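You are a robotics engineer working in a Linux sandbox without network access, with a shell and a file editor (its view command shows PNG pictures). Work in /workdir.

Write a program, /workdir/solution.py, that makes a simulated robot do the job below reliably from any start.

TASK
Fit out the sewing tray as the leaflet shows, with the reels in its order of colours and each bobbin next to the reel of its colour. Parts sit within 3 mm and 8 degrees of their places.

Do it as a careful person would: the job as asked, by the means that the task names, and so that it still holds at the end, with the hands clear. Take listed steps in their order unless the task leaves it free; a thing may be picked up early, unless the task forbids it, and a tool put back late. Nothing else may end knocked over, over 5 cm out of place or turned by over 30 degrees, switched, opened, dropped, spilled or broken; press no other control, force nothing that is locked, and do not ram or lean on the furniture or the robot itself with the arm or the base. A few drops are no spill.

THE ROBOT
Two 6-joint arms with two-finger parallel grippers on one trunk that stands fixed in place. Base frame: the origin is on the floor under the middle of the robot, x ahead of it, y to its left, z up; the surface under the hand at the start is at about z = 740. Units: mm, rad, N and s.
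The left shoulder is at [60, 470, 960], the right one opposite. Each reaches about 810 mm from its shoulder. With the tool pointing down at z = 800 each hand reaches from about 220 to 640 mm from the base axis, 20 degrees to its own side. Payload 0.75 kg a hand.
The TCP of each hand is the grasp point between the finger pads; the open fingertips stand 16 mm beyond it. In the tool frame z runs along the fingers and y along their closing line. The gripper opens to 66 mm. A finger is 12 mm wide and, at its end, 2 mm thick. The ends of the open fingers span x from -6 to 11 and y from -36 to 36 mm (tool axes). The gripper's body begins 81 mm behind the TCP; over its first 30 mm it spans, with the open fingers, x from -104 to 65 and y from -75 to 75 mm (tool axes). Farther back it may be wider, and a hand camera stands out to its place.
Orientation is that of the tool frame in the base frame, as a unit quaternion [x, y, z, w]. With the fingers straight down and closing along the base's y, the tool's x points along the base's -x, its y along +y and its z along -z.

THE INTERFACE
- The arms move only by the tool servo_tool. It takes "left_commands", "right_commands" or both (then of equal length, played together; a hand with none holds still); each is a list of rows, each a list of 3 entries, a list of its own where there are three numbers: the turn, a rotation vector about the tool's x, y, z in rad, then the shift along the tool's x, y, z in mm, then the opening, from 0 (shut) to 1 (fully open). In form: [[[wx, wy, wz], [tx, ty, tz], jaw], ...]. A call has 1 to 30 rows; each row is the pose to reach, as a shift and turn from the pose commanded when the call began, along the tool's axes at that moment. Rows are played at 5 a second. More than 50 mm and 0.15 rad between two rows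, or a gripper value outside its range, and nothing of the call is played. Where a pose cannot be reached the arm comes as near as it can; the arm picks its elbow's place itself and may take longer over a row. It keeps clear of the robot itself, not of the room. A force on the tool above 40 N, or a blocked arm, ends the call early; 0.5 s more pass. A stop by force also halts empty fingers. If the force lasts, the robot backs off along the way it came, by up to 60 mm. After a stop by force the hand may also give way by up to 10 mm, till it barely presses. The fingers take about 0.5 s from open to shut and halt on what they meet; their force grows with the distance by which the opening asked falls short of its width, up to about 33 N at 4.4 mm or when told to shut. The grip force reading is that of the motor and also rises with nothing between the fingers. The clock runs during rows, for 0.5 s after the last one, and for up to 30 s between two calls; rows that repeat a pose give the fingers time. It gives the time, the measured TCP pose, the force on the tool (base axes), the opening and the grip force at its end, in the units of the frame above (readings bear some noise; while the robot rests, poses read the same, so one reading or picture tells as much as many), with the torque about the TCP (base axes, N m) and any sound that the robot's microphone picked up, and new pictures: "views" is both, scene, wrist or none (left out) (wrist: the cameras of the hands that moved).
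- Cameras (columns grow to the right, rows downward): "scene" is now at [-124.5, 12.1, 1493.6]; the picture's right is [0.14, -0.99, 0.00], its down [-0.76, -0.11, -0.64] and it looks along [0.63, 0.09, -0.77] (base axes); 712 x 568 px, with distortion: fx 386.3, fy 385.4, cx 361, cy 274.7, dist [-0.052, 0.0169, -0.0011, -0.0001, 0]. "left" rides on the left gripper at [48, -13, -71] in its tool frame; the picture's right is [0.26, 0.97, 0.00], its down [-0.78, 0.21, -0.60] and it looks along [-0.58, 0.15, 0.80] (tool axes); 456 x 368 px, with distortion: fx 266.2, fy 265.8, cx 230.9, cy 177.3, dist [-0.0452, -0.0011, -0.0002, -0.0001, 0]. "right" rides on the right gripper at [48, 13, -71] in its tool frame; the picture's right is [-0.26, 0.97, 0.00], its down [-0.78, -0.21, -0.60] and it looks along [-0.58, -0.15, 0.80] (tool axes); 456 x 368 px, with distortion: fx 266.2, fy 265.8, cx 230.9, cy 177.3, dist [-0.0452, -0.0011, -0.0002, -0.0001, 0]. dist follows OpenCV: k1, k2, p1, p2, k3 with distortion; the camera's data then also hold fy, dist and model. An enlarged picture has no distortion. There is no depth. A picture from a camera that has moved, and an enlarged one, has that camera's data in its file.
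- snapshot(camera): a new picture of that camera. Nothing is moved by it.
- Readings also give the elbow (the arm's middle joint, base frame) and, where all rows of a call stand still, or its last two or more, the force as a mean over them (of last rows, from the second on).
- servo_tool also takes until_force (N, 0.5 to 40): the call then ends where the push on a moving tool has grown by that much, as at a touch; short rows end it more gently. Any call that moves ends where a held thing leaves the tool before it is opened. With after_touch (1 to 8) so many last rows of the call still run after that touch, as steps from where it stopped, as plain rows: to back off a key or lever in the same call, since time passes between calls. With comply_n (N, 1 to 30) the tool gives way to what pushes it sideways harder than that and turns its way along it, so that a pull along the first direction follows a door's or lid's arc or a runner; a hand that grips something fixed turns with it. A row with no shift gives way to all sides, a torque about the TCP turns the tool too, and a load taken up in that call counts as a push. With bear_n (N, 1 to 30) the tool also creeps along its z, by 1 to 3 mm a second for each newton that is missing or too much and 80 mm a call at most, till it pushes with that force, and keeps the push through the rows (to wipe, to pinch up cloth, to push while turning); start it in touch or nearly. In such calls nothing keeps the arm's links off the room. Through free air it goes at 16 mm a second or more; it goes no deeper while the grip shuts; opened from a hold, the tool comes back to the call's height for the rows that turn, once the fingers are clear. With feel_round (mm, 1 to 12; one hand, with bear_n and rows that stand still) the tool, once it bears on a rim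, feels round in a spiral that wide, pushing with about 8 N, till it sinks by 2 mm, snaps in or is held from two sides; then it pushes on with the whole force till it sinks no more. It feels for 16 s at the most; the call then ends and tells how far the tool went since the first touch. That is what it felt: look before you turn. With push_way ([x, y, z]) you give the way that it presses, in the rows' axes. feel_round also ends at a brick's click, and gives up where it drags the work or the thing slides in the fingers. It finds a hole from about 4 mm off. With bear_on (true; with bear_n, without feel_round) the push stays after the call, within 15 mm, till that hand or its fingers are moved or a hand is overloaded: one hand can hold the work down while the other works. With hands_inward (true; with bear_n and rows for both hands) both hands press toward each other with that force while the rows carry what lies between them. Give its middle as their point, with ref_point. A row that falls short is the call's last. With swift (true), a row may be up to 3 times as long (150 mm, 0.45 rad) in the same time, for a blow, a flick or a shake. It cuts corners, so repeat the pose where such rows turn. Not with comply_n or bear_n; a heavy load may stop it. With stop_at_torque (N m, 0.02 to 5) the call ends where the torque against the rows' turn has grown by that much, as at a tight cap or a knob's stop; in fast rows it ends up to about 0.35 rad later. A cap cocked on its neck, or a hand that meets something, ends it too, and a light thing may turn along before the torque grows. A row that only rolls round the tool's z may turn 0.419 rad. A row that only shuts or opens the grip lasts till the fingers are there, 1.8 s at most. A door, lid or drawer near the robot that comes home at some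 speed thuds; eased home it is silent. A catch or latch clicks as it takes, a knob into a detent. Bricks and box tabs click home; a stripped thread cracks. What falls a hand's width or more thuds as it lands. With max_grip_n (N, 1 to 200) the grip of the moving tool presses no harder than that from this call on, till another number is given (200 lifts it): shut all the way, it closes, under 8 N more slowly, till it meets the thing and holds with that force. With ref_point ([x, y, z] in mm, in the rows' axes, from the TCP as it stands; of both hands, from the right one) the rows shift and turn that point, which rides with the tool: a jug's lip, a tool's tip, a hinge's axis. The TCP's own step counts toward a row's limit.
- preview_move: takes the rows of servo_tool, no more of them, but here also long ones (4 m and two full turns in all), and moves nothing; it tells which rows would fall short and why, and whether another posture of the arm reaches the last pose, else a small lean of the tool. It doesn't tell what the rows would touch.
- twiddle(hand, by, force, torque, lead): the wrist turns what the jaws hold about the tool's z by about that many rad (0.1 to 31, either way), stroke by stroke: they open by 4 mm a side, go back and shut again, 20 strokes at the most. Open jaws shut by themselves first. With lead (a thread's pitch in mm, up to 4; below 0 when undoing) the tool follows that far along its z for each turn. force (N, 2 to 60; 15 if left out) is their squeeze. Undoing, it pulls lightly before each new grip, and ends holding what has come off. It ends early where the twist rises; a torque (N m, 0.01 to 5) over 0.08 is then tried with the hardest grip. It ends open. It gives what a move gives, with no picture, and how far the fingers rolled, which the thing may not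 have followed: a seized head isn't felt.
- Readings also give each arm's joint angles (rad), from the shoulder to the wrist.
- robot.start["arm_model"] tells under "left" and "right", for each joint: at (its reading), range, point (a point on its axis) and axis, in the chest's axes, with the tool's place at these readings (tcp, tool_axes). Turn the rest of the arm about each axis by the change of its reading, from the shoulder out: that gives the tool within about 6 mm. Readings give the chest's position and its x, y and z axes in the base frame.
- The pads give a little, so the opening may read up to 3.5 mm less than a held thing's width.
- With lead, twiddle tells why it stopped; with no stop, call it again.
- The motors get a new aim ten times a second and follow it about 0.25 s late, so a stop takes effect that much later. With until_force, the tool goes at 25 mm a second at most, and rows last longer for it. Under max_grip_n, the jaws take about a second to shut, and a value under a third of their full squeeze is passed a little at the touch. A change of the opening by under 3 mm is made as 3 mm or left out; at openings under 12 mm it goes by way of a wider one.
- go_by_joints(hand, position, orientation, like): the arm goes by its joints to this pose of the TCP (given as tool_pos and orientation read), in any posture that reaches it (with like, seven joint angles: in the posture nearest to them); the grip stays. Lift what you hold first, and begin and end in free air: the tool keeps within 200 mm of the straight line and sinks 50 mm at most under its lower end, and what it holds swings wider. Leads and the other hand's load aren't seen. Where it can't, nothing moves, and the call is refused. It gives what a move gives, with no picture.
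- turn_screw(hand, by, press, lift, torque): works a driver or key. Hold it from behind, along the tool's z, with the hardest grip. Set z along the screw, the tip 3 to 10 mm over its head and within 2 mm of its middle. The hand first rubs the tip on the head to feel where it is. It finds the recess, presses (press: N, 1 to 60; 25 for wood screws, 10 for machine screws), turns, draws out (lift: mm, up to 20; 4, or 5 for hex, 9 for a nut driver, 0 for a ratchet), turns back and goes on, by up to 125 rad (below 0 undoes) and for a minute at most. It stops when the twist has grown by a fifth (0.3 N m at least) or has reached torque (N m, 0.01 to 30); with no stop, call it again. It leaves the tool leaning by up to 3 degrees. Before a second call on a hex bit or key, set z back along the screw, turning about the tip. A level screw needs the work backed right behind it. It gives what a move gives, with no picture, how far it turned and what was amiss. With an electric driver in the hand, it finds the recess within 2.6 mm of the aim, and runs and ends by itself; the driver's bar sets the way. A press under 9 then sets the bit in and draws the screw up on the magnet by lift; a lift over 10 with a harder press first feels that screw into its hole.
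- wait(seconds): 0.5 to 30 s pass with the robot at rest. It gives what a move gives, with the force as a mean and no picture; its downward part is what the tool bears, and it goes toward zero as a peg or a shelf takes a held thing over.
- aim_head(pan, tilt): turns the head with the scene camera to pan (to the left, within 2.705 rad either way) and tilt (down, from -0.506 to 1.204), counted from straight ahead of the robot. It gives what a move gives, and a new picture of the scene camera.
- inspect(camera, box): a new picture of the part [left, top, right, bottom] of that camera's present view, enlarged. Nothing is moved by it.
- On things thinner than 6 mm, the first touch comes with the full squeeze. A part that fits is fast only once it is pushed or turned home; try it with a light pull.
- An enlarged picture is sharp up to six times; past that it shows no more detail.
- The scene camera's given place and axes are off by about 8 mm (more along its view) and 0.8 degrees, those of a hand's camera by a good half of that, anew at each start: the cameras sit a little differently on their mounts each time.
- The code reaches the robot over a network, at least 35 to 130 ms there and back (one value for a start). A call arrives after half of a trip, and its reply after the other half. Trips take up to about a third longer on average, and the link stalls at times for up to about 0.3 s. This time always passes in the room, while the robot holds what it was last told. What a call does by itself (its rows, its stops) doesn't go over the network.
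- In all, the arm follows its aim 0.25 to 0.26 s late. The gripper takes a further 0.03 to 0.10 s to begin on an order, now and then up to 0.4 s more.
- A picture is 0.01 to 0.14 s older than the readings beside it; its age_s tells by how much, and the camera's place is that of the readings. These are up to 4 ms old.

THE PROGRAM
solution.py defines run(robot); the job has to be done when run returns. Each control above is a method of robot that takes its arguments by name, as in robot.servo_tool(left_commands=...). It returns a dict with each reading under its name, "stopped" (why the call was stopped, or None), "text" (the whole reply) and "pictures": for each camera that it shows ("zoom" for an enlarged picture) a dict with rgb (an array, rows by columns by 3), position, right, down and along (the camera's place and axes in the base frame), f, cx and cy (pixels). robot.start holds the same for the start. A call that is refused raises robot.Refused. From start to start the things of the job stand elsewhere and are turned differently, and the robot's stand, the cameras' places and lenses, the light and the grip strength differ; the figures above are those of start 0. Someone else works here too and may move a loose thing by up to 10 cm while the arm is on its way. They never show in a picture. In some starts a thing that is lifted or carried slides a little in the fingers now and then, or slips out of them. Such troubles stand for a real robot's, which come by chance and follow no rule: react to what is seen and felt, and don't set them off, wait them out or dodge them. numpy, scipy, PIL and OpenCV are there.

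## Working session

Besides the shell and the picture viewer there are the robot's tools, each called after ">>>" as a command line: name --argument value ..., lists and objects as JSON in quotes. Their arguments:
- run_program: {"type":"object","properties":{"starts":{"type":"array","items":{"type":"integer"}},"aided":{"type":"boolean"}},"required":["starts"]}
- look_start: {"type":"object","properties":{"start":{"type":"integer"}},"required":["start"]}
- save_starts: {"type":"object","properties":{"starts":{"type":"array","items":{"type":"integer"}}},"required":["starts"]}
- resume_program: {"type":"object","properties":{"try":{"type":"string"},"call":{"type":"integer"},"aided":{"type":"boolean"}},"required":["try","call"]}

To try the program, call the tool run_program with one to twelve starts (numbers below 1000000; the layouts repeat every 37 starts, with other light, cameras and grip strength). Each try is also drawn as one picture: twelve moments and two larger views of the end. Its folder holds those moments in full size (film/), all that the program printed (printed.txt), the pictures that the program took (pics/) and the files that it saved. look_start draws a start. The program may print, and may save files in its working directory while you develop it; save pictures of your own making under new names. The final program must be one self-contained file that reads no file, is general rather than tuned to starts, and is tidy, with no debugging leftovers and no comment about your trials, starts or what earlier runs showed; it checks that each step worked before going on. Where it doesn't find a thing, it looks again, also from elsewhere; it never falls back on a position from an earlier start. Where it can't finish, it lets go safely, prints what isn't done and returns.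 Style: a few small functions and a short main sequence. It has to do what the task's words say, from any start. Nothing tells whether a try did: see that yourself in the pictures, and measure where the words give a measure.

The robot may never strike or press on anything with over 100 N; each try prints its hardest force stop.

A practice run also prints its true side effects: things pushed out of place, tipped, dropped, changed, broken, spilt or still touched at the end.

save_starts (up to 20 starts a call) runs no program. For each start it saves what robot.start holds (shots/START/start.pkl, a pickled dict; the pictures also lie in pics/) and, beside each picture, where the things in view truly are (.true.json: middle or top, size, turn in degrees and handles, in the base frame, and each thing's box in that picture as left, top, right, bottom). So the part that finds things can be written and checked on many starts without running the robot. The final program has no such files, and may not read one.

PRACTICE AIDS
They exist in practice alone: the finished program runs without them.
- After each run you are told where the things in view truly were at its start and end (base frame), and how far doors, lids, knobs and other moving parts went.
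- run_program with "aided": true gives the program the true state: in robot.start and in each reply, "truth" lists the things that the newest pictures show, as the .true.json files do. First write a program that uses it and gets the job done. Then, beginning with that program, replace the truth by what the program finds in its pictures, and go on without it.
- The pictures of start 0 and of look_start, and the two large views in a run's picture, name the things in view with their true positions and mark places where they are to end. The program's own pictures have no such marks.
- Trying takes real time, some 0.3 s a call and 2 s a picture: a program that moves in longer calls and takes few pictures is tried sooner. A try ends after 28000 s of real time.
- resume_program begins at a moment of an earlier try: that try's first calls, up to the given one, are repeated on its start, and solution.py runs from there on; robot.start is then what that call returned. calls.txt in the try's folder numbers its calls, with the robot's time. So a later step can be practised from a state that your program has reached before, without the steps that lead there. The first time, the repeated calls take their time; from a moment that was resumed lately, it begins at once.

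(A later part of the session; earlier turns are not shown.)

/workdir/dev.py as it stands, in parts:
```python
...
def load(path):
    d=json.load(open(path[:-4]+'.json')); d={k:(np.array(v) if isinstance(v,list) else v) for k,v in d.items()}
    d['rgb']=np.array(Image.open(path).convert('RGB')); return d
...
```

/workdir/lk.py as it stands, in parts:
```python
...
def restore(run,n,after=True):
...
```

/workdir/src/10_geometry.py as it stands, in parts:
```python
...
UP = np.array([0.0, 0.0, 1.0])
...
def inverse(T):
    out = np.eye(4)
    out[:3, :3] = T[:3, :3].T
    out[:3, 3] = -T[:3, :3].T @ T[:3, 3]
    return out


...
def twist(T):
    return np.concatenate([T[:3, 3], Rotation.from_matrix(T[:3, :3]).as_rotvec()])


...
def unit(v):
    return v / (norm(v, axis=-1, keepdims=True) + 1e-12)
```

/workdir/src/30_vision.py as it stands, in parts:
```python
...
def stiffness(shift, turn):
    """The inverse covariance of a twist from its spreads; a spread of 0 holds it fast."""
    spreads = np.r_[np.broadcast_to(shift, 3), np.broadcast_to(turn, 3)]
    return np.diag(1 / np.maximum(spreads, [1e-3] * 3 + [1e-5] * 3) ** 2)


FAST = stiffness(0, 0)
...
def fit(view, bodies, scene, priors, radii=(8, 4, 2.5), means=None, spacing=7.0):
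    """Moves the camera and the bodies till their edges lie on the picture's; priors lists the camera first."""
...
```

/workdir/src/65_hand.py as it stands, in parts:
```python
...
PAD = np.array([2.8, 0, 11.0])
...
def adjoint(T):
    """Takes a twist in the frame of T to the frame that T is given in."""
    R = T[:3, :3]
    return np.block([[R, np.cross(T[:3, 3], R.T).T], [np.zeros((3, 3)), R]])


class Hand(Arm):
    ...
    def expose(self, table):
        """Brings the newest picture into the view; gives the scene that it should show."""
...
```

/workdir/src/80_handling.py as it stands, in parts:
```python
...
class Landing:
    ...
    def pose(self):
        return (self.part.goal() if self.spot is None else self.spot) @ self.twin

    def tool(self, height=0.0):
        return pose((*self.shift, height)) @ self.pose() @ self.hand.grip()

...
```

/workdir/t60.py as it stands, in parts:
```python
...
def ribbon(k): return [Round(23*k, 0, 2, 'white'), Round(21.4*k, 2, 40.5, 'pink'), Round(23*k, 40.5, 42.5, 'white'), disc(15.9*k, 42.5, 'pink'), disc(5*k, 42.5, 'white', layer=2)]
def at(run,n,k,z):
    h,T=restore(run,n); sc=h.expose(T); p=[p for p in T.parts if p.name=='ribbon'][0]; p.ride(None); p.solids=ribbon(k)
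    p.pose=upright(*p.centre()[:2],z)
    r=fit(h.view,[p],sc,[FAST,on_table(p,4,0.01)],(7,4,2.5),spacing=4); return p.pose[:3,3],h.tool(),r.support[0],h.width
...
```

```bash
cd /workdir && export OMP_NUM_THREADS=1 && cat > t61.py <<'E'
from lk import *
import glob,re
from multiprocessing import Pool
exec(open('t60.py').read().split('def at(')[0].split('Pool\n')[1])
def one(a):
    run,ns,n_open=a; h,T=restore(run,n_open+1); p=[p for p in T.parts if p.name=='ribbon'][0]; final=p.pose[:3,3]; o=[]
    for n in (ns[0],ns[-2],ns[-1]):
        h,T=restore(run,n); sc=h.expose(T); p=h.held; p.solids=ribbon(.97); pad=h.tool()@pose(PAD); first=p.pose
        y=unit(pad[:3,1]*(1,1,0)); x=np.cross(UP,y); to_pad=adjoint(inverse(pad)@p.pose)
        s=fit(h.view,[p],sc,[FAST,to_pad.T@stiffness((1.5,.5,1.5),(.008,.05,.008))@to_pad],(5,4,2.5),spacing=4).support[0]
        t=to_pad@twist(inverse(first)@p.pose); o+=[t[0],t[2],1000*t[4]]
        if n!=ns[0]: o+=[(final-first[:3,3])@x,(final-p.pose[:3,3])@x]
    return [np.degrees(np.arcsin(-pad[2,0]))]+o+[(final-p.pose[:3,3])@y,(p.pose[2,3]-747.4)]
A=[]
for d in sorted(glob.glob('runs/02[34]_*')):
    ns=[]
    for f in sorted(glob.glob(d+'/look*.pkl')):
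        s,_=pickle.load(open(f,'rb')); n=int(f[-7:-4]); held=bool(s['held']) and s['names'][s['held']]=='ribbon'
        if held: ns.append(n)
        elif ns: A.append((d[5:],ns,n)); ns=[]
with Pool(2) as p: R=np.array(p.map(one,A))
print('tilt | first dx dz pitch | lineup dx dz pitch, miss old,new | touch dx dz pitch, miss old,new | y h')
R=R[R[:,0].argsort()]
for r in R[::2]: print('%4.0f | %4.1f %4.1f %4.0f | %4.1f %4.1f %4.0f  %4.1f %4.1f | %4.1f %4.1f %4.0f  %4.1f %4.1f | %4.1f %4.1f'%tuple(r))
print('mean',R.mean(0).round(1)); print('sd',R.std(0).round(1))
E
python3 t61.py
```

```text
tilt | first dx dz pitch | lineup dx dz pitch, miss old,new | touch dx dz pitch, miss old,new | y h
 -28 |  0.6 -0.8    3 |  0.8 -0.9    7  -1.3 -1.8 |  0.8 -0.9   11  -1.3 -2.0 |  0.0  0.2
 -23 |  0.3 -1.0  -22 |  0.4 -1.1  -18   2.8  3.5 |  0.4 -1.1  -19   3.0  3.8 | -0.2 -0.4
 -23 |  0.6 -1.3  -21 |  0.7 -1.3  -19   1.8  2.4 |  0.7 -1.4  -20   1.9  2.6 | -0.0 -0.6
 -23 |  0.6 -1.3  -27 |  0.6 -1.3  -20   2.4  3.1 |  0.8 -1.5  -33   2.2  3.3 |  0.6 -0.5
 -21 | -0.2  0.0  -21 |  0.4 -1.3  -36   0.9  2.3 |  0.4 -1.4  -37   1.0  2.5 |  0.3 -1.3
 -12 |  0.7 -1.5  -22 |  0.7 -1.6  -39   1.1  2.1 |  0.7 -1.5  -40   1.4  2.5 | -0.0  0.3
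 -11 | -0.1 -0.3  -42 | -0.0 -0.4  -42   1.6  3.2 |  0.7 -1.2  -24   3.2  3.7 | -0.1 -0.3
 -11 |  0.4 -0.7  -12 |  0.3 -0.7  -35   1.2  2.3 |  0.3 -0.9  -50   1.8  3.5 |  0.2 -1.6
   6 | -1.0  1.1  -49 |  1.0 -1.5  -14   4.3  3.6 |  1.1 -1.5  -15   3.0  2.3 | -0.5 -0.5
   9 | -0.5  0.5  -32 |  0.7 -1.0  -19   2.0  1.9 |  0.8 -1.2  -21   2.2  2.0 | -0.4 -0.6
  10 | -0.9  1.1  -40 | -1.2  1.3  -45   0.3  3.2 | -1.2  1.3  -45  -0.4  2.5 | -0.1 -1.2
  10 |  0.2 -0.4  -20 | -0.7  0.8  -45  -0.2  2.1 | -0.7  0.7  -34  -0.1  1.9 | -0.3 -0.7
  19 |  0.7 -1.0  -17 |  0.9 -1.2  -15   4.7  4.0 |  0.9 -1.2  -16   4.9  4.3 |  0.5  0.7
  20 |  0.3 -0.5   -2 | -0.7  1.1  -38   0.3  2.6 | -0.8  1.2  -34   0.4  2.6 | -0.2 -1.1
  23 |  0.0  0.0  -13 |  1.1 -1.7  -13   3.7  2.5 |  1.1 -1.7   -7   3.9  2.5 | -0.0 -0.2
  29 |  0.6 -1.0  -12 |  0.5 -0.9  -20   3.3  3.1 |  0.5 -0.9  -16   3.2  2.8 |  0.3 -0.9
  30 |  0.7 -0.9   -7 | -0.4  0.5  -21  -1.1  0.2 | -0.4  0.2   -9   0.3  1.0 | -0.0 -0.5
mean [  1.    0.2  -0.5 -18.9   0.2  -0.5 -24.4   1.4   2.3   0.3  -0.6 -23.6   1.6   2.3   0.1  -0.6]
sd [20.4  0.6  0.8 17.3  0.7  1.  16.7  1.8  1.5  0.7  1.  17.1  1.6  1.4  0.3  0.6]
```

```bash
cd /workdir && ls && wc -l src/*.py exp/*.py
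```

```text
at.py
build.sh
core.py
dev.py
devshapes.py
e1.py
e2.py
ed.py
exp
explib.py
lk.py
lz.py
old
pics
runs
shapefit.py
shots
solution.py
src
st.py
start0
sv.py
t1.py
t10.py
t11.py
t12.py
t13.py
t14.py
t15.py
t16.py
t17.py
t18.py
t19.py
t2.py
t20.py
t21.py
t22.py
t23.py
t24.py
t25.py
t26.py
t27.py
t28.py
t29.py
t3.py
t4.py
t40.py
t41.py
t42.py
t43.py
t44.py
t45.py
t46.py
t47.py
t48.py
t49.py
t5.py
t50.py
t51.py
t52.py
t53.py
t54.py
t55.py
t56.py
t57.py
t58.py
t59.py
t6.py
t60.py
t61.py
t7.py
t8.py
t9.py
tr.sh
trace.txt
tt.py
v
    80 src/10_geometry.py
   166 src/20_solids.py
   157 src/25_parts.py
   289 src/30_vision.py
    63 src/40_kinematics.py
   166 src/50_finding.py
   163 src/55_table.py
    80 src/60_arm.py
   204 src/65_hand.py
   206 src/70_planning.py
   286 src/80_handling.py
    49 src/90_main.py
     1 exp/div.py
    53 exp/e1.py
    11 exp/e2.py
    15 exp/e3.py
    17 exp/e4.py
    16 exp/e5.py
    19 exp/e6.py
    19 exp/e7.py
    56 exp/ins.py
    23 exp/rig.py
   129 exp/trace.py
  2268 total
```

```bash
cd /workdir && cat src/80_handling.py src/90_main.py
```

```text
# ---------------------------------------------------------------- handling

DITHER = 0.6 * np.array([(0, 0), (0, 0), (1, 0), (-1, 0), (0, 1), (0, -1), (2, 0), (-2, 0)])


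def travel(hand, table, q):
    if hand.adrift:
        hand.resync(hand.q)
    hand.follow(way_to(hand, table, q))
    hand.eagerness = 0.9


def reach(hand, table, tool, tolerance, tries=3):
    """Comes down on a pose of the tool, and again while it is missed by too much."""
    descent = descent_to(hand, table, tool)
    for tried in range(tries):
        height = max(hand.tool()[2, 3], hand.tool(descent[0])[2, 3]) - tool[2, 3]
        hand.swoop(hand.posture(raised(tool, height), 1 + 0.2 * height), descent)
        if hand.miss(tool) < tolerance * (1 + 0.06 * tried):
            break


def parked(side, loaded=False):
    """A posture out of the way, with room around the hand if it holds something."""
    return joints_for(side, pose((400 if loaded else 300, 560 * SIDE[side], 1050), (0, np.pi, 0)))


def park(hand, table):
    if norm(hand.q - parked(hand.side, hand.held)) > 0.2:
        travel(hand, table, parked(hand.side, hand.held))


def make_way(hands, table, chosen):
    for hand in hands:
        hand.doubt(0.6)
        if hand is not chosen:
            park(hand, table)


def calibrate(hand, table):
    """Looks at the tray with the wrist turned three ways, to learn the arm's errors."""
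    toward, views = (table.tray.centre() - shoulder(hand.side))[:2], 0
    spot = shoulder(hand.side)[:2] + unit(toward) * min(540, norm(toward) - 110)
    hand.forget()
    for roll, tilt, height in ((0, 0.0, 150), (1.1, 0.2, 140), (-2.6, 0.6, 135)):
        tool = (upright(*spot, TABLE + height, np.arctan2(toward[1], toward[0])) @ pose(turn=(0, np.pi - tilt, 0))
                @ pose(turn=(0, 0, roll * SIDE[hand.side])))
        travel(hand, table, hand.joints(tool))
        views += hand.look(table).get(table.tray, 0) > 0.3
    if views < 2:
        raise Trouble('the tray is not where it should be')
    hand.calibrated = True


def sight(hand, table, part, support=0.0):
    """Makes sure that the hand's camera shows a part in its place, by this share of its edges or by its colours."""
    seen = hand.look(table).get(part, 0)
    if seen < 0.4 and presence(hand.view, part, table.bodies + hand.fingers) < (0.35 if seen < support else -0.25):
        raise Trouble('it is not where it should be')


def pick(hand, table, part, grip):
    hand.opening, lift = best_opening(table, part, part.pose @ grip), lift_for(part, part.pose)
    travel(hand, table, vantage(hand, table, part.pose @ grip, lift))
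    sight(hand, table, part, 0.3)
    above = part.corners()[:, 2].max() + 14 - apply(part.pose @ grip, PAD)[2]
    reach(hand, table, raised(part.pose @ grip, above), 3)
    sight(hand, table, part, 0.2)
    for _ in range(3):
        reach(hand, table, part.pose @ grip, 1.5, 2)
        sight(hand, table, part)
        if hand.miss(part.pose @ grip) < 1.8:
            break
    hand.set_jaws(0, part.squeeze)
    if not max(part.width - 5, 2) < hand.width < part.width + 2.5:
        raise Trouble('the fingers did not close on it')
    hand.look(table)
    hand.take(part, grip)
    hand.follow(hand.plumb(hand.tool(), 0, lift))
    hand.look_at_held(table)


class Landing:
    """Where the held part is to come down: on its seat, or on a spot of the table."""

    def __init__(self, hand, table, spot=None):
        self.hand, self.table, self.part, self.spot = hand, table, hand.held, spot
        at = self.part.goal() if spot is None else spot
        costs, tools = ratings(hand, self.part, at, hand.grip()[None], 2, table.others(self.part), slack=1.2)
        self.cost, self.twin = costs[0], inverse(at) @ tools[0] @ inverse(hand.grip())
        self.entry, self.first_grip, self.shift = self.part.entry if spot is None else 0, hand.grip(), np.zeros(2)

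    def pose(self):
        return (self.part.goal() if self.spot is None else self.spot) @ self.twin

    def tool(self, height=0.0):
        return pose((*self.shift, height)) @ self.pose() @ self.hand.grip()

    def misses(self):
        """How far the two ends of the part's foot are from their places."""
        foot = np.array([(x, 0, 0) for x in (self.part.low[0], self.part.high[0])])
        return apply(self.part.pose, foot) - apply(self.pose(), foot)

    def height(self):
        return self.misses()[:, 2].max()

    def is_down(self):
        """A divider that is caught by one end pivots in the fingers, so it is judged by its height under them."""
        if not self.part.flat:
            return self.height() < (3.5 if self.part.long else 5.5)
        shares = 0.5 + np.array([-0.5, 0.5]) * apply(self.first_grip, PAD)[0] / self.part.high[0]
        return shares @ self.misses()[:, 2] < min(0.6 * self.part.entry * shares.min(), 4) and self.height() < 9

    def look(self, touched=False):
        """Corrects the poses of hand and part. Before the part has touched anything, the tray must be in sight."""
        if not self.entry:
            self.hand.look(self.table)
        else:
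            self.hand.doubt(1.2 * touched)
            if not self.hand.look_at_tray(self.table) and not touched:
                raise Trouble('the tray is not where it should be')
        self.hand.look_at_held(self.table)

    def true_up(self):
        """Rests a divider on the rim beside its slots, which levels it in the fingers and tells how it is held."""
        hand, part = self.hand, self.part
        beside = self.pose() @ pose((0, 8 * np.sign(apply(inverse(self.pose()), shoulder(hand.side))[1]), self.entry))
        line = beside @ self.first_grip
        reach(hand, self.table, raised(line, 16), 3)
        for start, depth in ((16, -7), (-7, -12), (-12, -17)):
            hand.follow(hand.plumb(line, start, depth)[1:])
            if hand.tool()[2, 3] - line[2, 3] > depth + 4:
                break
        hand.doubt(1)
        hand.look(self.table)
        at = hand.tool() @ inverse(self.first_grip)
        part.pose = at @ pose((0, 0, beside[2, 3] - at[2, 3]), (0, at[2, 0], 0))
        hand.taken = part.local
        hand.slacken()
        hand.follow(hand.plumb(hand.tool(), 0, 16))
        self.look()

    def line_up(self, height, tolerance):
        """Brings the part to a height over its place."""
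        for _ in range(3):
            reach(self.hand, self.table, self.tool(height), tolerance, 4)
            self.look(touched=height < self.entry)
            if self.hand.miss(self.tool(height)) < 1.45 * tolerance:
                break

    def engage(self):
        """Lets a close-fitting part into the mouth of its seat, sliding it round on the rim where it catches."""
        hand, height, depth = self.hand, self.entry + (7 if self.part.long else 4), self.entry - 6
        self.line_up(height, 0.9)
        for radius in (0,) if self.part.flat else (0, 0.8, 1.5):
            circle = [pose((radius * np.cos(a), radius * np.sin(a), 0)) for a in np.arange(8) * np.pi / 4] + [np.eye(4)]
            hand.follow(hand.plumb(self.tool(), height, depth)[1:]
                        + [hand.posture(step @ self.tool(depth)) for step in circle if radius])
            self.look(touched=True)
            self.shift, height = (self.shift - 0.6 * self.misses()[:, :2].mean(0)).clip(-2.5, 2.5), depth
            if self.height() < self.entry - 3.5:
                return True
        return False

    def lower(self):
        """Lowers the part straight on from where the arm is aimed; tells whether it has come down."""
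        hand = self.hand
        for press in (self.height() + 1.5, 4, 4):
            before = self.height()
            hand.follow(hand.plumb(hand.tool(hand.asked), 0, -press)[1:])
            self.look(touched=True)
            if not 1.5 < self.height() < min(8, before - 0.7):
                break
        return self.is_down()

    def attempt(self):
        """One try at setting the part down from just above; where it fails, the part is drawn out again."""
        hand = self.hand
        if self.entry and self.part.flat:
            self.true_up()
        if self.entry and self.part.play < 2:
            down = self.engage() and self.lower()
            hand.slacken()
        else:
            self.line_up(3, 1.0 if self.entry else 3)
            down = self.lower()
        if not down:
            hand.follow(hand.plumb(hand.tool(), 0, max(self.entry + 16 - self.misses()[:, 2].min(), 5)))
            hand.doubt(1)
            self.look()
        return down


def place(landing):
    hand, table, part = landing.hand, landing.table, landing.part
    if np.isinf(landing.cost):
        raise Trouble('it cannot be set down as it is held')
    travel(hand, table, hand.posture(landing.tool(lift_for(part, landing.pose())), 20))
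    landing.look()
    reach(hand, table, landing.tool(landing.entry + 14), 2.5)
    landing.look()
    for dither in DITHER:
        landing.shift = 0.6 * landing.shift + dither
        if landing.attempt():
            return release(landing)
    raise Trouble('it does not go in')


def release(landing):
    hand, table, part, at = landing.hand, landing.table, landing.part, landing.pose()
    opening, grip = best_opening(table, part, hand.tool()), hand.grip()
    if not landing.entry or part.play > 1:
        at = pose((part.pose - at)[:3, 3] * (1, 1, 0)) @ at
    hand.let_go().pose = at
    part.ride(part.base if landing.entry else None)
    hand.set_jaws(opening)
    hand.look(table)
    lift = lift_for(part, at)
    tool = pose((apply(part.pose @ grip, PAD) - apply(hand.tool(), PAD)) * (1, 1, 0)) @ hand.tool()
    hand.follow(hand.plumb(tool, 2, lift) + [vantage(hand, table, tool, lift)])
    sight(hand, table, part)


def carry(hands, table, part):
    """Takes a part one leg further on its way to its seat."""
    (hand, grip, spot), fallen = plan(hands, table, part), lies(part.pose)
    make_way(hands, table, hand)
    part.tried.append(grip)
    pick(hand, table, part, grip)
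    place(Landing(hand, table, spot))
    if spot is not None:
        part.tried.pop()
    if fallen:
        take_stock(hands, table, sought=part)


def draw_tray(hands, table, distance):
    """Draws the tray toward the robot by its near wall."""
    tray, (hand, grip) = table.tray, plan_pull(hands, table)
    make_way(hands, table, hand)
    hand.opening = 20
    travel(hand, table, hand.posture(raised(tray.pose @ grip, 70), 20))
    if not hand.look_at_tray(table):
        raise Trouble('the tray is not where it should be')
    for height in (30, 0):
        reach(hand, table, raised(tray.pose @ grip, height), 2)
        hand.look(table)
    hand.set_jaws(0)
    if not 5 < hand.width < 12:
        raise Trouble('the fingers did not close on the tray')
    table.pulls, before, aim = table.pulls + 1, hand.tool(), hand.tool(hand.asked)
    hand.follow([hand.posture(pose((-step, 0, 0)) @ aim) for step in np.linspace(0, distance, 10)])
    tray.pose = pose((hand.tool() - before)[:3, 3] * (1, 1, 0)) @ tray.pose
    take_stock(hands, table)


def withdraw(hand, table):
    """Takes the hand, with what it holds, out of wherever it is and parks it."""
    if not hand.held and hand.opening == 0:
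        hand.set_jaws(min(max(hand.width + 8, 14), OPEN))
    lowest = hand.held.corners()[:, 2].min() if hand.held else apply(hand.tool(), PAD)[2]
    if lowest < TABLE + HOVER - 10:
        hand.follow(hand.plumb(hand.tool(), 0, TABLE + HOVER - lowest))
    park(hand, table)


def take_stock(hands, table, sought=None):
    """Clears the view and looks over the whole table, with a fresh search for one part if that is given."""
    for hand in hands:
        for _ in range(3):
            try:
                withdraw(hand, table)
                break
            except MISHAPS as trouble:
                print(f'{hand.side} hand: {trouble}')
        hand.doubt(2)
    if sought:
        sought.lose()
    survey(hands[0].robot, table)


def unload(hand, table):
    """Sets down on the table what a hand still holds, upright if it can."""
    hand.look_at_held(table)
    landings = [Landing(hand, table, spot) for spot in free_spots(table, hand.held, NEAR_SPOTS + FAR_SPOTS)]
    place(min(landings, key=lambda landing: landing.cost + 20 * lies(landing.spot)))
# ---------------------------------------------------------------- the job

def advance(hands, table, part):
    """Does the next thing that it takes to get a part seated."""
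    for hand in hands:
        if hand.held:
            return unload(hand, table)
    for hand in hands:
        if not hand.calibrated:
            make_way(hands, table, hand)
            calibrate(hand, table)
    distance = wanted_pull(hands, table, part)
    if distance:
        draw_tray(hands, table, distance)
    else:
        carry(hands, table, part)


def fit_out(hands, table):
    """Seats the parts step by step, till a look over the table finds none left that can be seated."""
    checked = False
    while True:
        part = next((hand.held for hand in hands if hand.held), None) or next_part(hands, table)
        if part and part.failures < 9:
            try:
                checked = False
                advance(hands, table, part)
                continue
            except MISHAPS as trouble:
                part.failures += 1
                print(f'{part.name}: {trouble}')
                for hand in hands:
                    hand.calibrated &= part.failures != 3
        elif checked:
            return
        take_stock(hands, table)
        checked = True


def run(robot):
    hands = [Hand(robot, side) for side in SIDE]
    for hand in hands:
        hand.resync(parked(hand.side))
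    table = survey(robot)
    if not table:
        print('Not done: the tray, the rack and the leaflet were not all found')
        return
    fit_out(hands, table)
    print('Not done:', ', '.join(part.name for part in table.parts if not part.seated()) or 'nothing')
```

```bash
cd /workdir && cat src/60_arm.py src/65_hand.py
```

```text
# ---------------------------------------------------------------- moving an arm

OPEN = 66.0
SAG = np.array([0, -24, -11, 1, -4, -1]) * 1e-3
FRICTION = np.array([2, 18, 10, 1, 1, 1]) * 1e-3
RUN_UP = np.array([8, 30, 50, 6, -80, 6]) * 1e-3


class Arm:
    """Moves an arm through postures, leading each joint by as much as its sag and friction hold it back."""

    def __init__(self, robot, side):
        self.robot, self.side, self.opening, self.sag, self.eagerness = robot, side, OPEN, SAG.copy(), 0.9
        self.q = read_joints(robot.start, side)
        self.note(robot.start)
        self.slacken()
        self.aim, self.adrift = self.q, True

    def note(self, reply):
        self.reply, self.q, self.width = reply, read_joints(reply, self.side), reply[self.side + '_width']

    def slacken(self):
        """Lets the next move begin where the arm is, with no joint pushing either way."""
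        self.asked, self.lead = self.q, np.zeros(6)

    def rows_to(self, aims):
        """The aims with so many between them that no row is too long."""
        rows = [self.aim]
        for aim in aims:
            rates = [jacobian(self.side, q) @ (aim - rows[-1]) for q in (rows[-1], aim)]
            count = max(max(norm(rate[:3]) / 36, norm(rate[3:]) / 0.1) for rate in rates)
            rows += list(np.linspace(rows[-1], aim, int(max(count, np.abs(aim - rows[-1]).max() / 0.1)) + 2)[1:])
        return rows[1:]

    def play(self, aims, **options):
        rows = self.rows_to(aims)
        for some in np.array_split(rows, len(rows) // 28 + 1):
            steps = [twist(inverse(forward(self.side, self.aim)) @ forward(self.side, row)) for row in some]
            commands = [[step[3:].tolist(), step[:3].tolist(), self.opening / OPEN] for step in steps]
            try:
                self.note(self.robot.servo_tool(**{self.side + '_commands': commands}, views='none', **options))
            except self.robot.Refused as refusal:
                raise Trouble(f'a move was refused: {refusal}')
            self.aim = some[-1]
            short = next((why for key, why in self.reply.items() if 'out of reach' in key), None)
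            astray = np.abs(self.aim - self.sag - self.q).max() > 0.12 and 'it did not follow its command'
            if self.reply['stopped'] or short or astray:
                self.slacken()
                self.aim, self.adrift = self.q + self.sag, True
                raise Trouble(f'the arm stopped: {self.reply["stopped"] or short or astray}')

    def follow(self, postures, **options):
        aims = []
        for q in postures:
            self.asked, self.lead = q, (self.lead + 2.5 * (q - self.asked)).clip(-FRICTION, FRICTION)
            aims.append(q + self.sag + self.lead)
        self.play(aims + aims[-1:] * 2, **options)

    def swoop(self, start, descent):
        """Runs up to a descent with each joint turning always the same way, so that the miss tells the sag."""
        top = (descent[0] - RUN_UP).clip(JOINT_LOW - 0.08, JOINT_HIGH + 0.03)
        self.follow([start, top, *np.linspace(top, descent[0], 6), *descent[1:]])
        self.sag += self.eagerness * (self.asked - self.q).clip(-0.015, 0.015)
        self.eagerness = max(0.6 * self.eagerness, 0.3)

    def set_jaws(self, opening, squeeze=200):
        self.opening = opening
        self.follow([self.asked] * (1 if squeeze > 30 else 5), max_grip_n=squeeze)

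    def resync(self, q):
        """Goes through free air to a posture, in a way that tells again what pose the robot is commanded to."""
        tool = forward(self.side, q + SAG)
        try:
            self.note(self.robot.go_by_joints(hand=self.side, position=tool[:3, 3].tolist(),
                                              orientation=Rotation.from_matrix(tool[:3, :3]).as_quat().tolist()))
        except self.robot.Refused:
            return
        self.slacken()
        self.sag, self.adrift = SAG.copy(), bool(self.reply['stopped'])
        self.aim = (self.q if self.adrift else q) + SAG
# ---------------------------------------------------------------- where a hand truly is

PAD = np.array([2.8, 0, 11.0])
FINGER = ((16.7, (-2.1, 7.8), (0, 1.7)), (-30, (-18.5, 17.3), (4.4, 21.8)),
          (-45, (-21, 21), (4, 34)), (-81, (-25, 25), (4, 40)))
SLIDES = np.array([pose((x, 0, z), (0, turn, 0)) for x in np.linspace(-12, 12, 17) for z in np.linspace(-9, 15, 17)
                   for turn in np.linspace(-0.3, 0.3, 17)])
PUSHES = np.array([upright(x, y, 0, turn) for x in np.linspace(-12, 12, 13) for y in np.linspace(-12, 12, 13)
                   for turn in np.linspace(-0.09, 0.09, 13)])
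PIVOT = upright(500, 0)
PLAY = np.r_[1.2, 1.2, 1.2, 0.005, 0.005, 0.005] ** 2


def finger_solids(sign):
    return [Hull([(x, sign * y, z) for z, xs, ys in ends for x in xs for y in ys], 'finger')
            for ends in zip(FINGER, FINGER[1:])]


def adjoint(T):
    """Takes a twist in the frame of T to the frame that T is given in."""
    R = T[:3, :3]
    return np.block([[R, np.cross(T[:3, 3], R.T).T], [np.zeros((3, 3)), R]])


class Hand(Arm):
    """An arm that learns from its camera how far its readings are off.

    The errors are the place of the arm's base, an offset for each joint, and a rest that changes with the posture.
    """

    def __init__(self, robot, side):
        self.forget()
        self.view, self.held = View(robot.start['pictures'][side]), None
        self.mount = inverse(read_pose(robot.start, side)) @ self.view.pose
        self.fingers = [Body('finger', finger_solids(sign), np.eye(4)) for sign in (-1, 1)]
        super().__init__(robot, side)
        self.find_mount()

    def forget(self):
        self.errors, self.calibrated = np.zeros(18), False
        self.spread = np.diag(np.r_[np.r_[8, 8, 2, 0.004, 0.004, 0.012, 0.02, 0.012, 0.012, 0.045, 0.035, 0.045] ** 2, PLAY])

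    def note(self, reply):
        before = self.q
        super().note(reply)
        kept = np.exp(-norm(self.q - before) / 0.6 - 0.003)
        fading = np.r_[np.ones(12), np.full(6, kept)]
        self.errors *= fading
        self.spread = self.spread * np.outer(fading, fading) + np.diag(np.r_[np.zeros(12), (1 - kept ** 2) * PLAY])
        self.view.pose = self.tool() @ self.mount
        self.picture = reply.get('pictures', {}).get(self.side)
        self.show_fingers()

    def play(self, aims, **options):
        try:
            super().play(aims, **options)
        finally:
            if self.held and self.width < 0.45 * self.held.width:
                self.let_go().lose()
                raise Trouble('it slipped out of the fingers')

    def doubt(self, shift):
        """Allows for the tray, against which the errors are reckoned, having moved by about so much."""
        self.spread[[0, 1, 5], [0, 1, 5]] += (shift * np.array([1, 1, 0.005])) ** 2

    def show_fingers(self):
        for finger, sign in zip(self.fingers, (-1, 1)):
            finger.carrier, finger.local = self.view, inverse(self.mount) @ pose((0, sign * self.width / 2, 0))

    def base(self):
        return stepped(PIVOT, self.errors[:6]) @ inverse(PIVOT)

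    def tool(self, q=None):
        """The tool's true pose at these readings, or now."""
        return stepped(self.base() @ forward(self.side, (self.q if q is None else q) + self.errors[6:12]), self.errors[12:])

    def joints(self, tools):
        """The readings at which the tool truly has these poses."""
        rest = inverse(stepped(np.eye(4), self.errors[12:]))
        return joints_for(self.side, inverse(self.base()) @ tools @ rest) - self.errors[6:12]

    def find_mount(self):
        """Finds how the camera sits on the gripper from where it sees the fingers."""
        view, tool, given = self.view, self.tool(), self.view.pose
        view.gain = np.median(view.rgb[:view.size[1] // 2], (0, 1)) / COLOURS['table']
        for finger in self.fingers:
            finger.ride(None)
        search(view, self.fingers, self.fingers, 28, [np.r_[0, 0, z, 0, 0, 0] for z in range(-9, 10, 3)], slide=True)
        fit(view, self.fingers, self.fingers, [stiffness(3, 0.006), FAST, FAST], (8, 4, 3),
            means=[given] + [finger.pose for finger in self.fingers])
        self.mount = inverse(tool) @ view.pose
        self.show_fingers()

    def sensitivity(self):
        """The camera's twist for each of the errors."""
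        rows = np.c_[adjoint(inverse(self.tool()) @ PIVOT), jacobian(self.side, self.q + self.errors[6:12]), np.eye(6)]
        return adjoint(inverse(self.mount)) @ rows

    def expose(self, table):
        """Brings the newest picture into the view; gives the scene that it should show."""
        if self.picture is None:
            self.picture = self.robot.snapshot(camera=self.side)['pictures'][self.side]
        self.view.show(self.picture)
        scene = table.bodies + self.fingers
        match_light(self.view, scene)
        return scene

    def look(self, table):
        """Corrects the hand's pose and the things in sight by a picture; gives the share of each that is seen."""
        view, scene, rows = self.view, self.expose(table), self.sensitivity()
        things = [body for body in table.bodies if body not in table.backdrop and not body.rides_on(view)
                  and norm(body.centre() - self.tool()[:3, 3]) < 260 + body.reach / 2]
        things = [things[i] for i in np.unique(visible_edges(view, things, scene, 12).owner)] if things else []
        if not things:
            return {}
        expected, before = rows @ self.spread @ rows.T, [view.pose] + [body.pose for body in things]
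        sigma = np.sqrt(expected.diagonal())
        radius = 3 * view.f * np.hypot(sigma[:2].max() / 150, sigma[3:5].max())
        if radius > 5:
            depths, rolls = ((-1.5, 0, 1.5) if sigma[2] > 3 else (0,)), (np.arange(-2, 2.1, 0.8) if sigma[5] > 0.015 else (0,))
            search(view, things, scene, min(radius + 4, 56), [sigma * (0, 0, z, 0, 0, a) for z in depths for a in rolls])
        priors = [np.linalg.inv(expected)] + [table.freedom(body) for body in things]
        result = fit(view, things, scene, priors, (12, 8, 5, 3, 2.5) if radius > 16 else (7, 4, 2.5), before)
        trusted = result.support @ result.count > 8 and (result.support > 0.4) @ result.count > 0.25 * result.count.sum()
        for body, at, support in zip(things, before[1:], result.support):
            if support < 0.35 or not trusted or table.pinned(body):
                body.pose = at
        if trusted:
            gain = self.spread @ rows.T @ priors[0]
            self.errors += gain @ twist(inverse(before[0]) @ view.pose)
            self.spread += gain @ (np.linalg.inv(result.camera) - expected) @ gain.T
        view.pose = self.tool() @ self.mount
        return {body: support * trusted for body, support, count in zip(things, result.support, result.count) if count > 3}

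    def look_at_tray(self, table):
        """Looks, and seeks the tray anew if it has been pushed; tells whether it is seen well."""
        def seen_well():
            seen = [support for body, support in self.look(table).items() if body in table.group(tray)]
            return max(seen, default=0) > 0.45 and np.mean(seen) > 0.25

        tray, known, scene = table.tray, table.tray.pose, self.expose(table)
        if seen_well():
            return True
        tray.pose = best_pose(self.view, tray, scene, known @ PUSHES, 2.5)
        if fit(self.view, [tray], scene, [FAST, on_table(tray, 3, 0.015)], (7, 4, 2.5)).support[0] > 0.45 and seen_well():
            return True
        tray.pose = known
        return False

    def take(self, part, grip):
        """Counts a part as held. The pads have set it square and in the middle between them."""
        pad, square, across = self.tool() @ pose(PAD), grip @ pose(PAD), grip[:3, 1]
        square[:3, :3] = pose(turn=np.cross(across, across * (1, 1, 0)))[:3, :3] @ square[:3, :3]
        off = twist(inverse(pad) @ part.pose @ square) * (1, 0, 1, 0, 1, 0)
        part.pose = stepped(pad, off) @ inverse(square)
        part.ride(self.view)
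        self.held, self.taken = part, part.local

    def let_go(self):
        part, self.held = self.held, None
        part.ride(None)
        return part

    def look_at_held(self, table):
        """Corrects how the held part sits in the fingers; gives the share of it that is seen."""
        view, scene, part, pad = self.view, self.expose(table), self.held, self.tool() @ pose(PAD)
        to_pad = adjoint(inverse(pad) @ part.pose)

        def settle(mean, give):
            prior = to_pad.T @ stiffness((0.6 * give, 0.5, 0.5 * give), (0.008, 0.012 * give, 0.008)) @ to_pad
            return fit(view, [part], scene, [FAST, prior], (4, 2.5), [view.pose, mean], 4).support[0]

        support, firm = settle(view.pose @ self.taken, 1), part.local
        if support < 0.75:
            part.pose = best_pose(view, part, scene, pad @ SLIDES @ inverse(pad) @ part.pose)
            slid = settle(part.pose, 3)
            slide = to_pad @ twist(inverse(firm) @ part.local)
            if slid > support + min(0.08 + 0.025 * norm(slide[:3]) + 0.5 * norm(slide[3:]), 0.3):
                support, firm, self.taken = slid, part.local, part.local
        part.local = firm
        return support

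    def grip(self):
        """The tool's pose in the frame of the held part."""
        return inverse(self.held.pose) @ self.tool()

    def posture(self, tool, give=1.0):
        """The readings for a pose, which is drawn in toward the shoulder by up to so much if it is out of reach."""
        inward = unit((shoulder(self.side) - tool[:3, 3]) * (1, 1, 0))
        for shift in np.linspace(0, give, 6):
            q = self.joints(pose(shift * inward) @ tool)
            if joint_room(q) > -0.06:
                return q
        raise Trouble('a pose is out of reach')

    def plumb(self, tool, start, end):
        """The postures along the vertical through a pose, from one height over it to another."""
        heights = np.linspace(start, end, int(np.ceil(abs(end - start) / 8)) + 1)
        return [self.posture(raised(tool, height), 1 + 0.2 * (height - heights.min())) for height in heights]

    def miss(self, target):
        """How far the fingertips, or the held part, are from where they would be at this pose."""
        points = apply(inverse(self.tool()), self.held.corners()) if self.held else PAD + np.diag((0, self.width / 2, 0))
        return norm((apply(self.tool(), points) - apply(target, points)) * (1, 1, 0.25 if self.held else 0.5), axis=1).max()
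```

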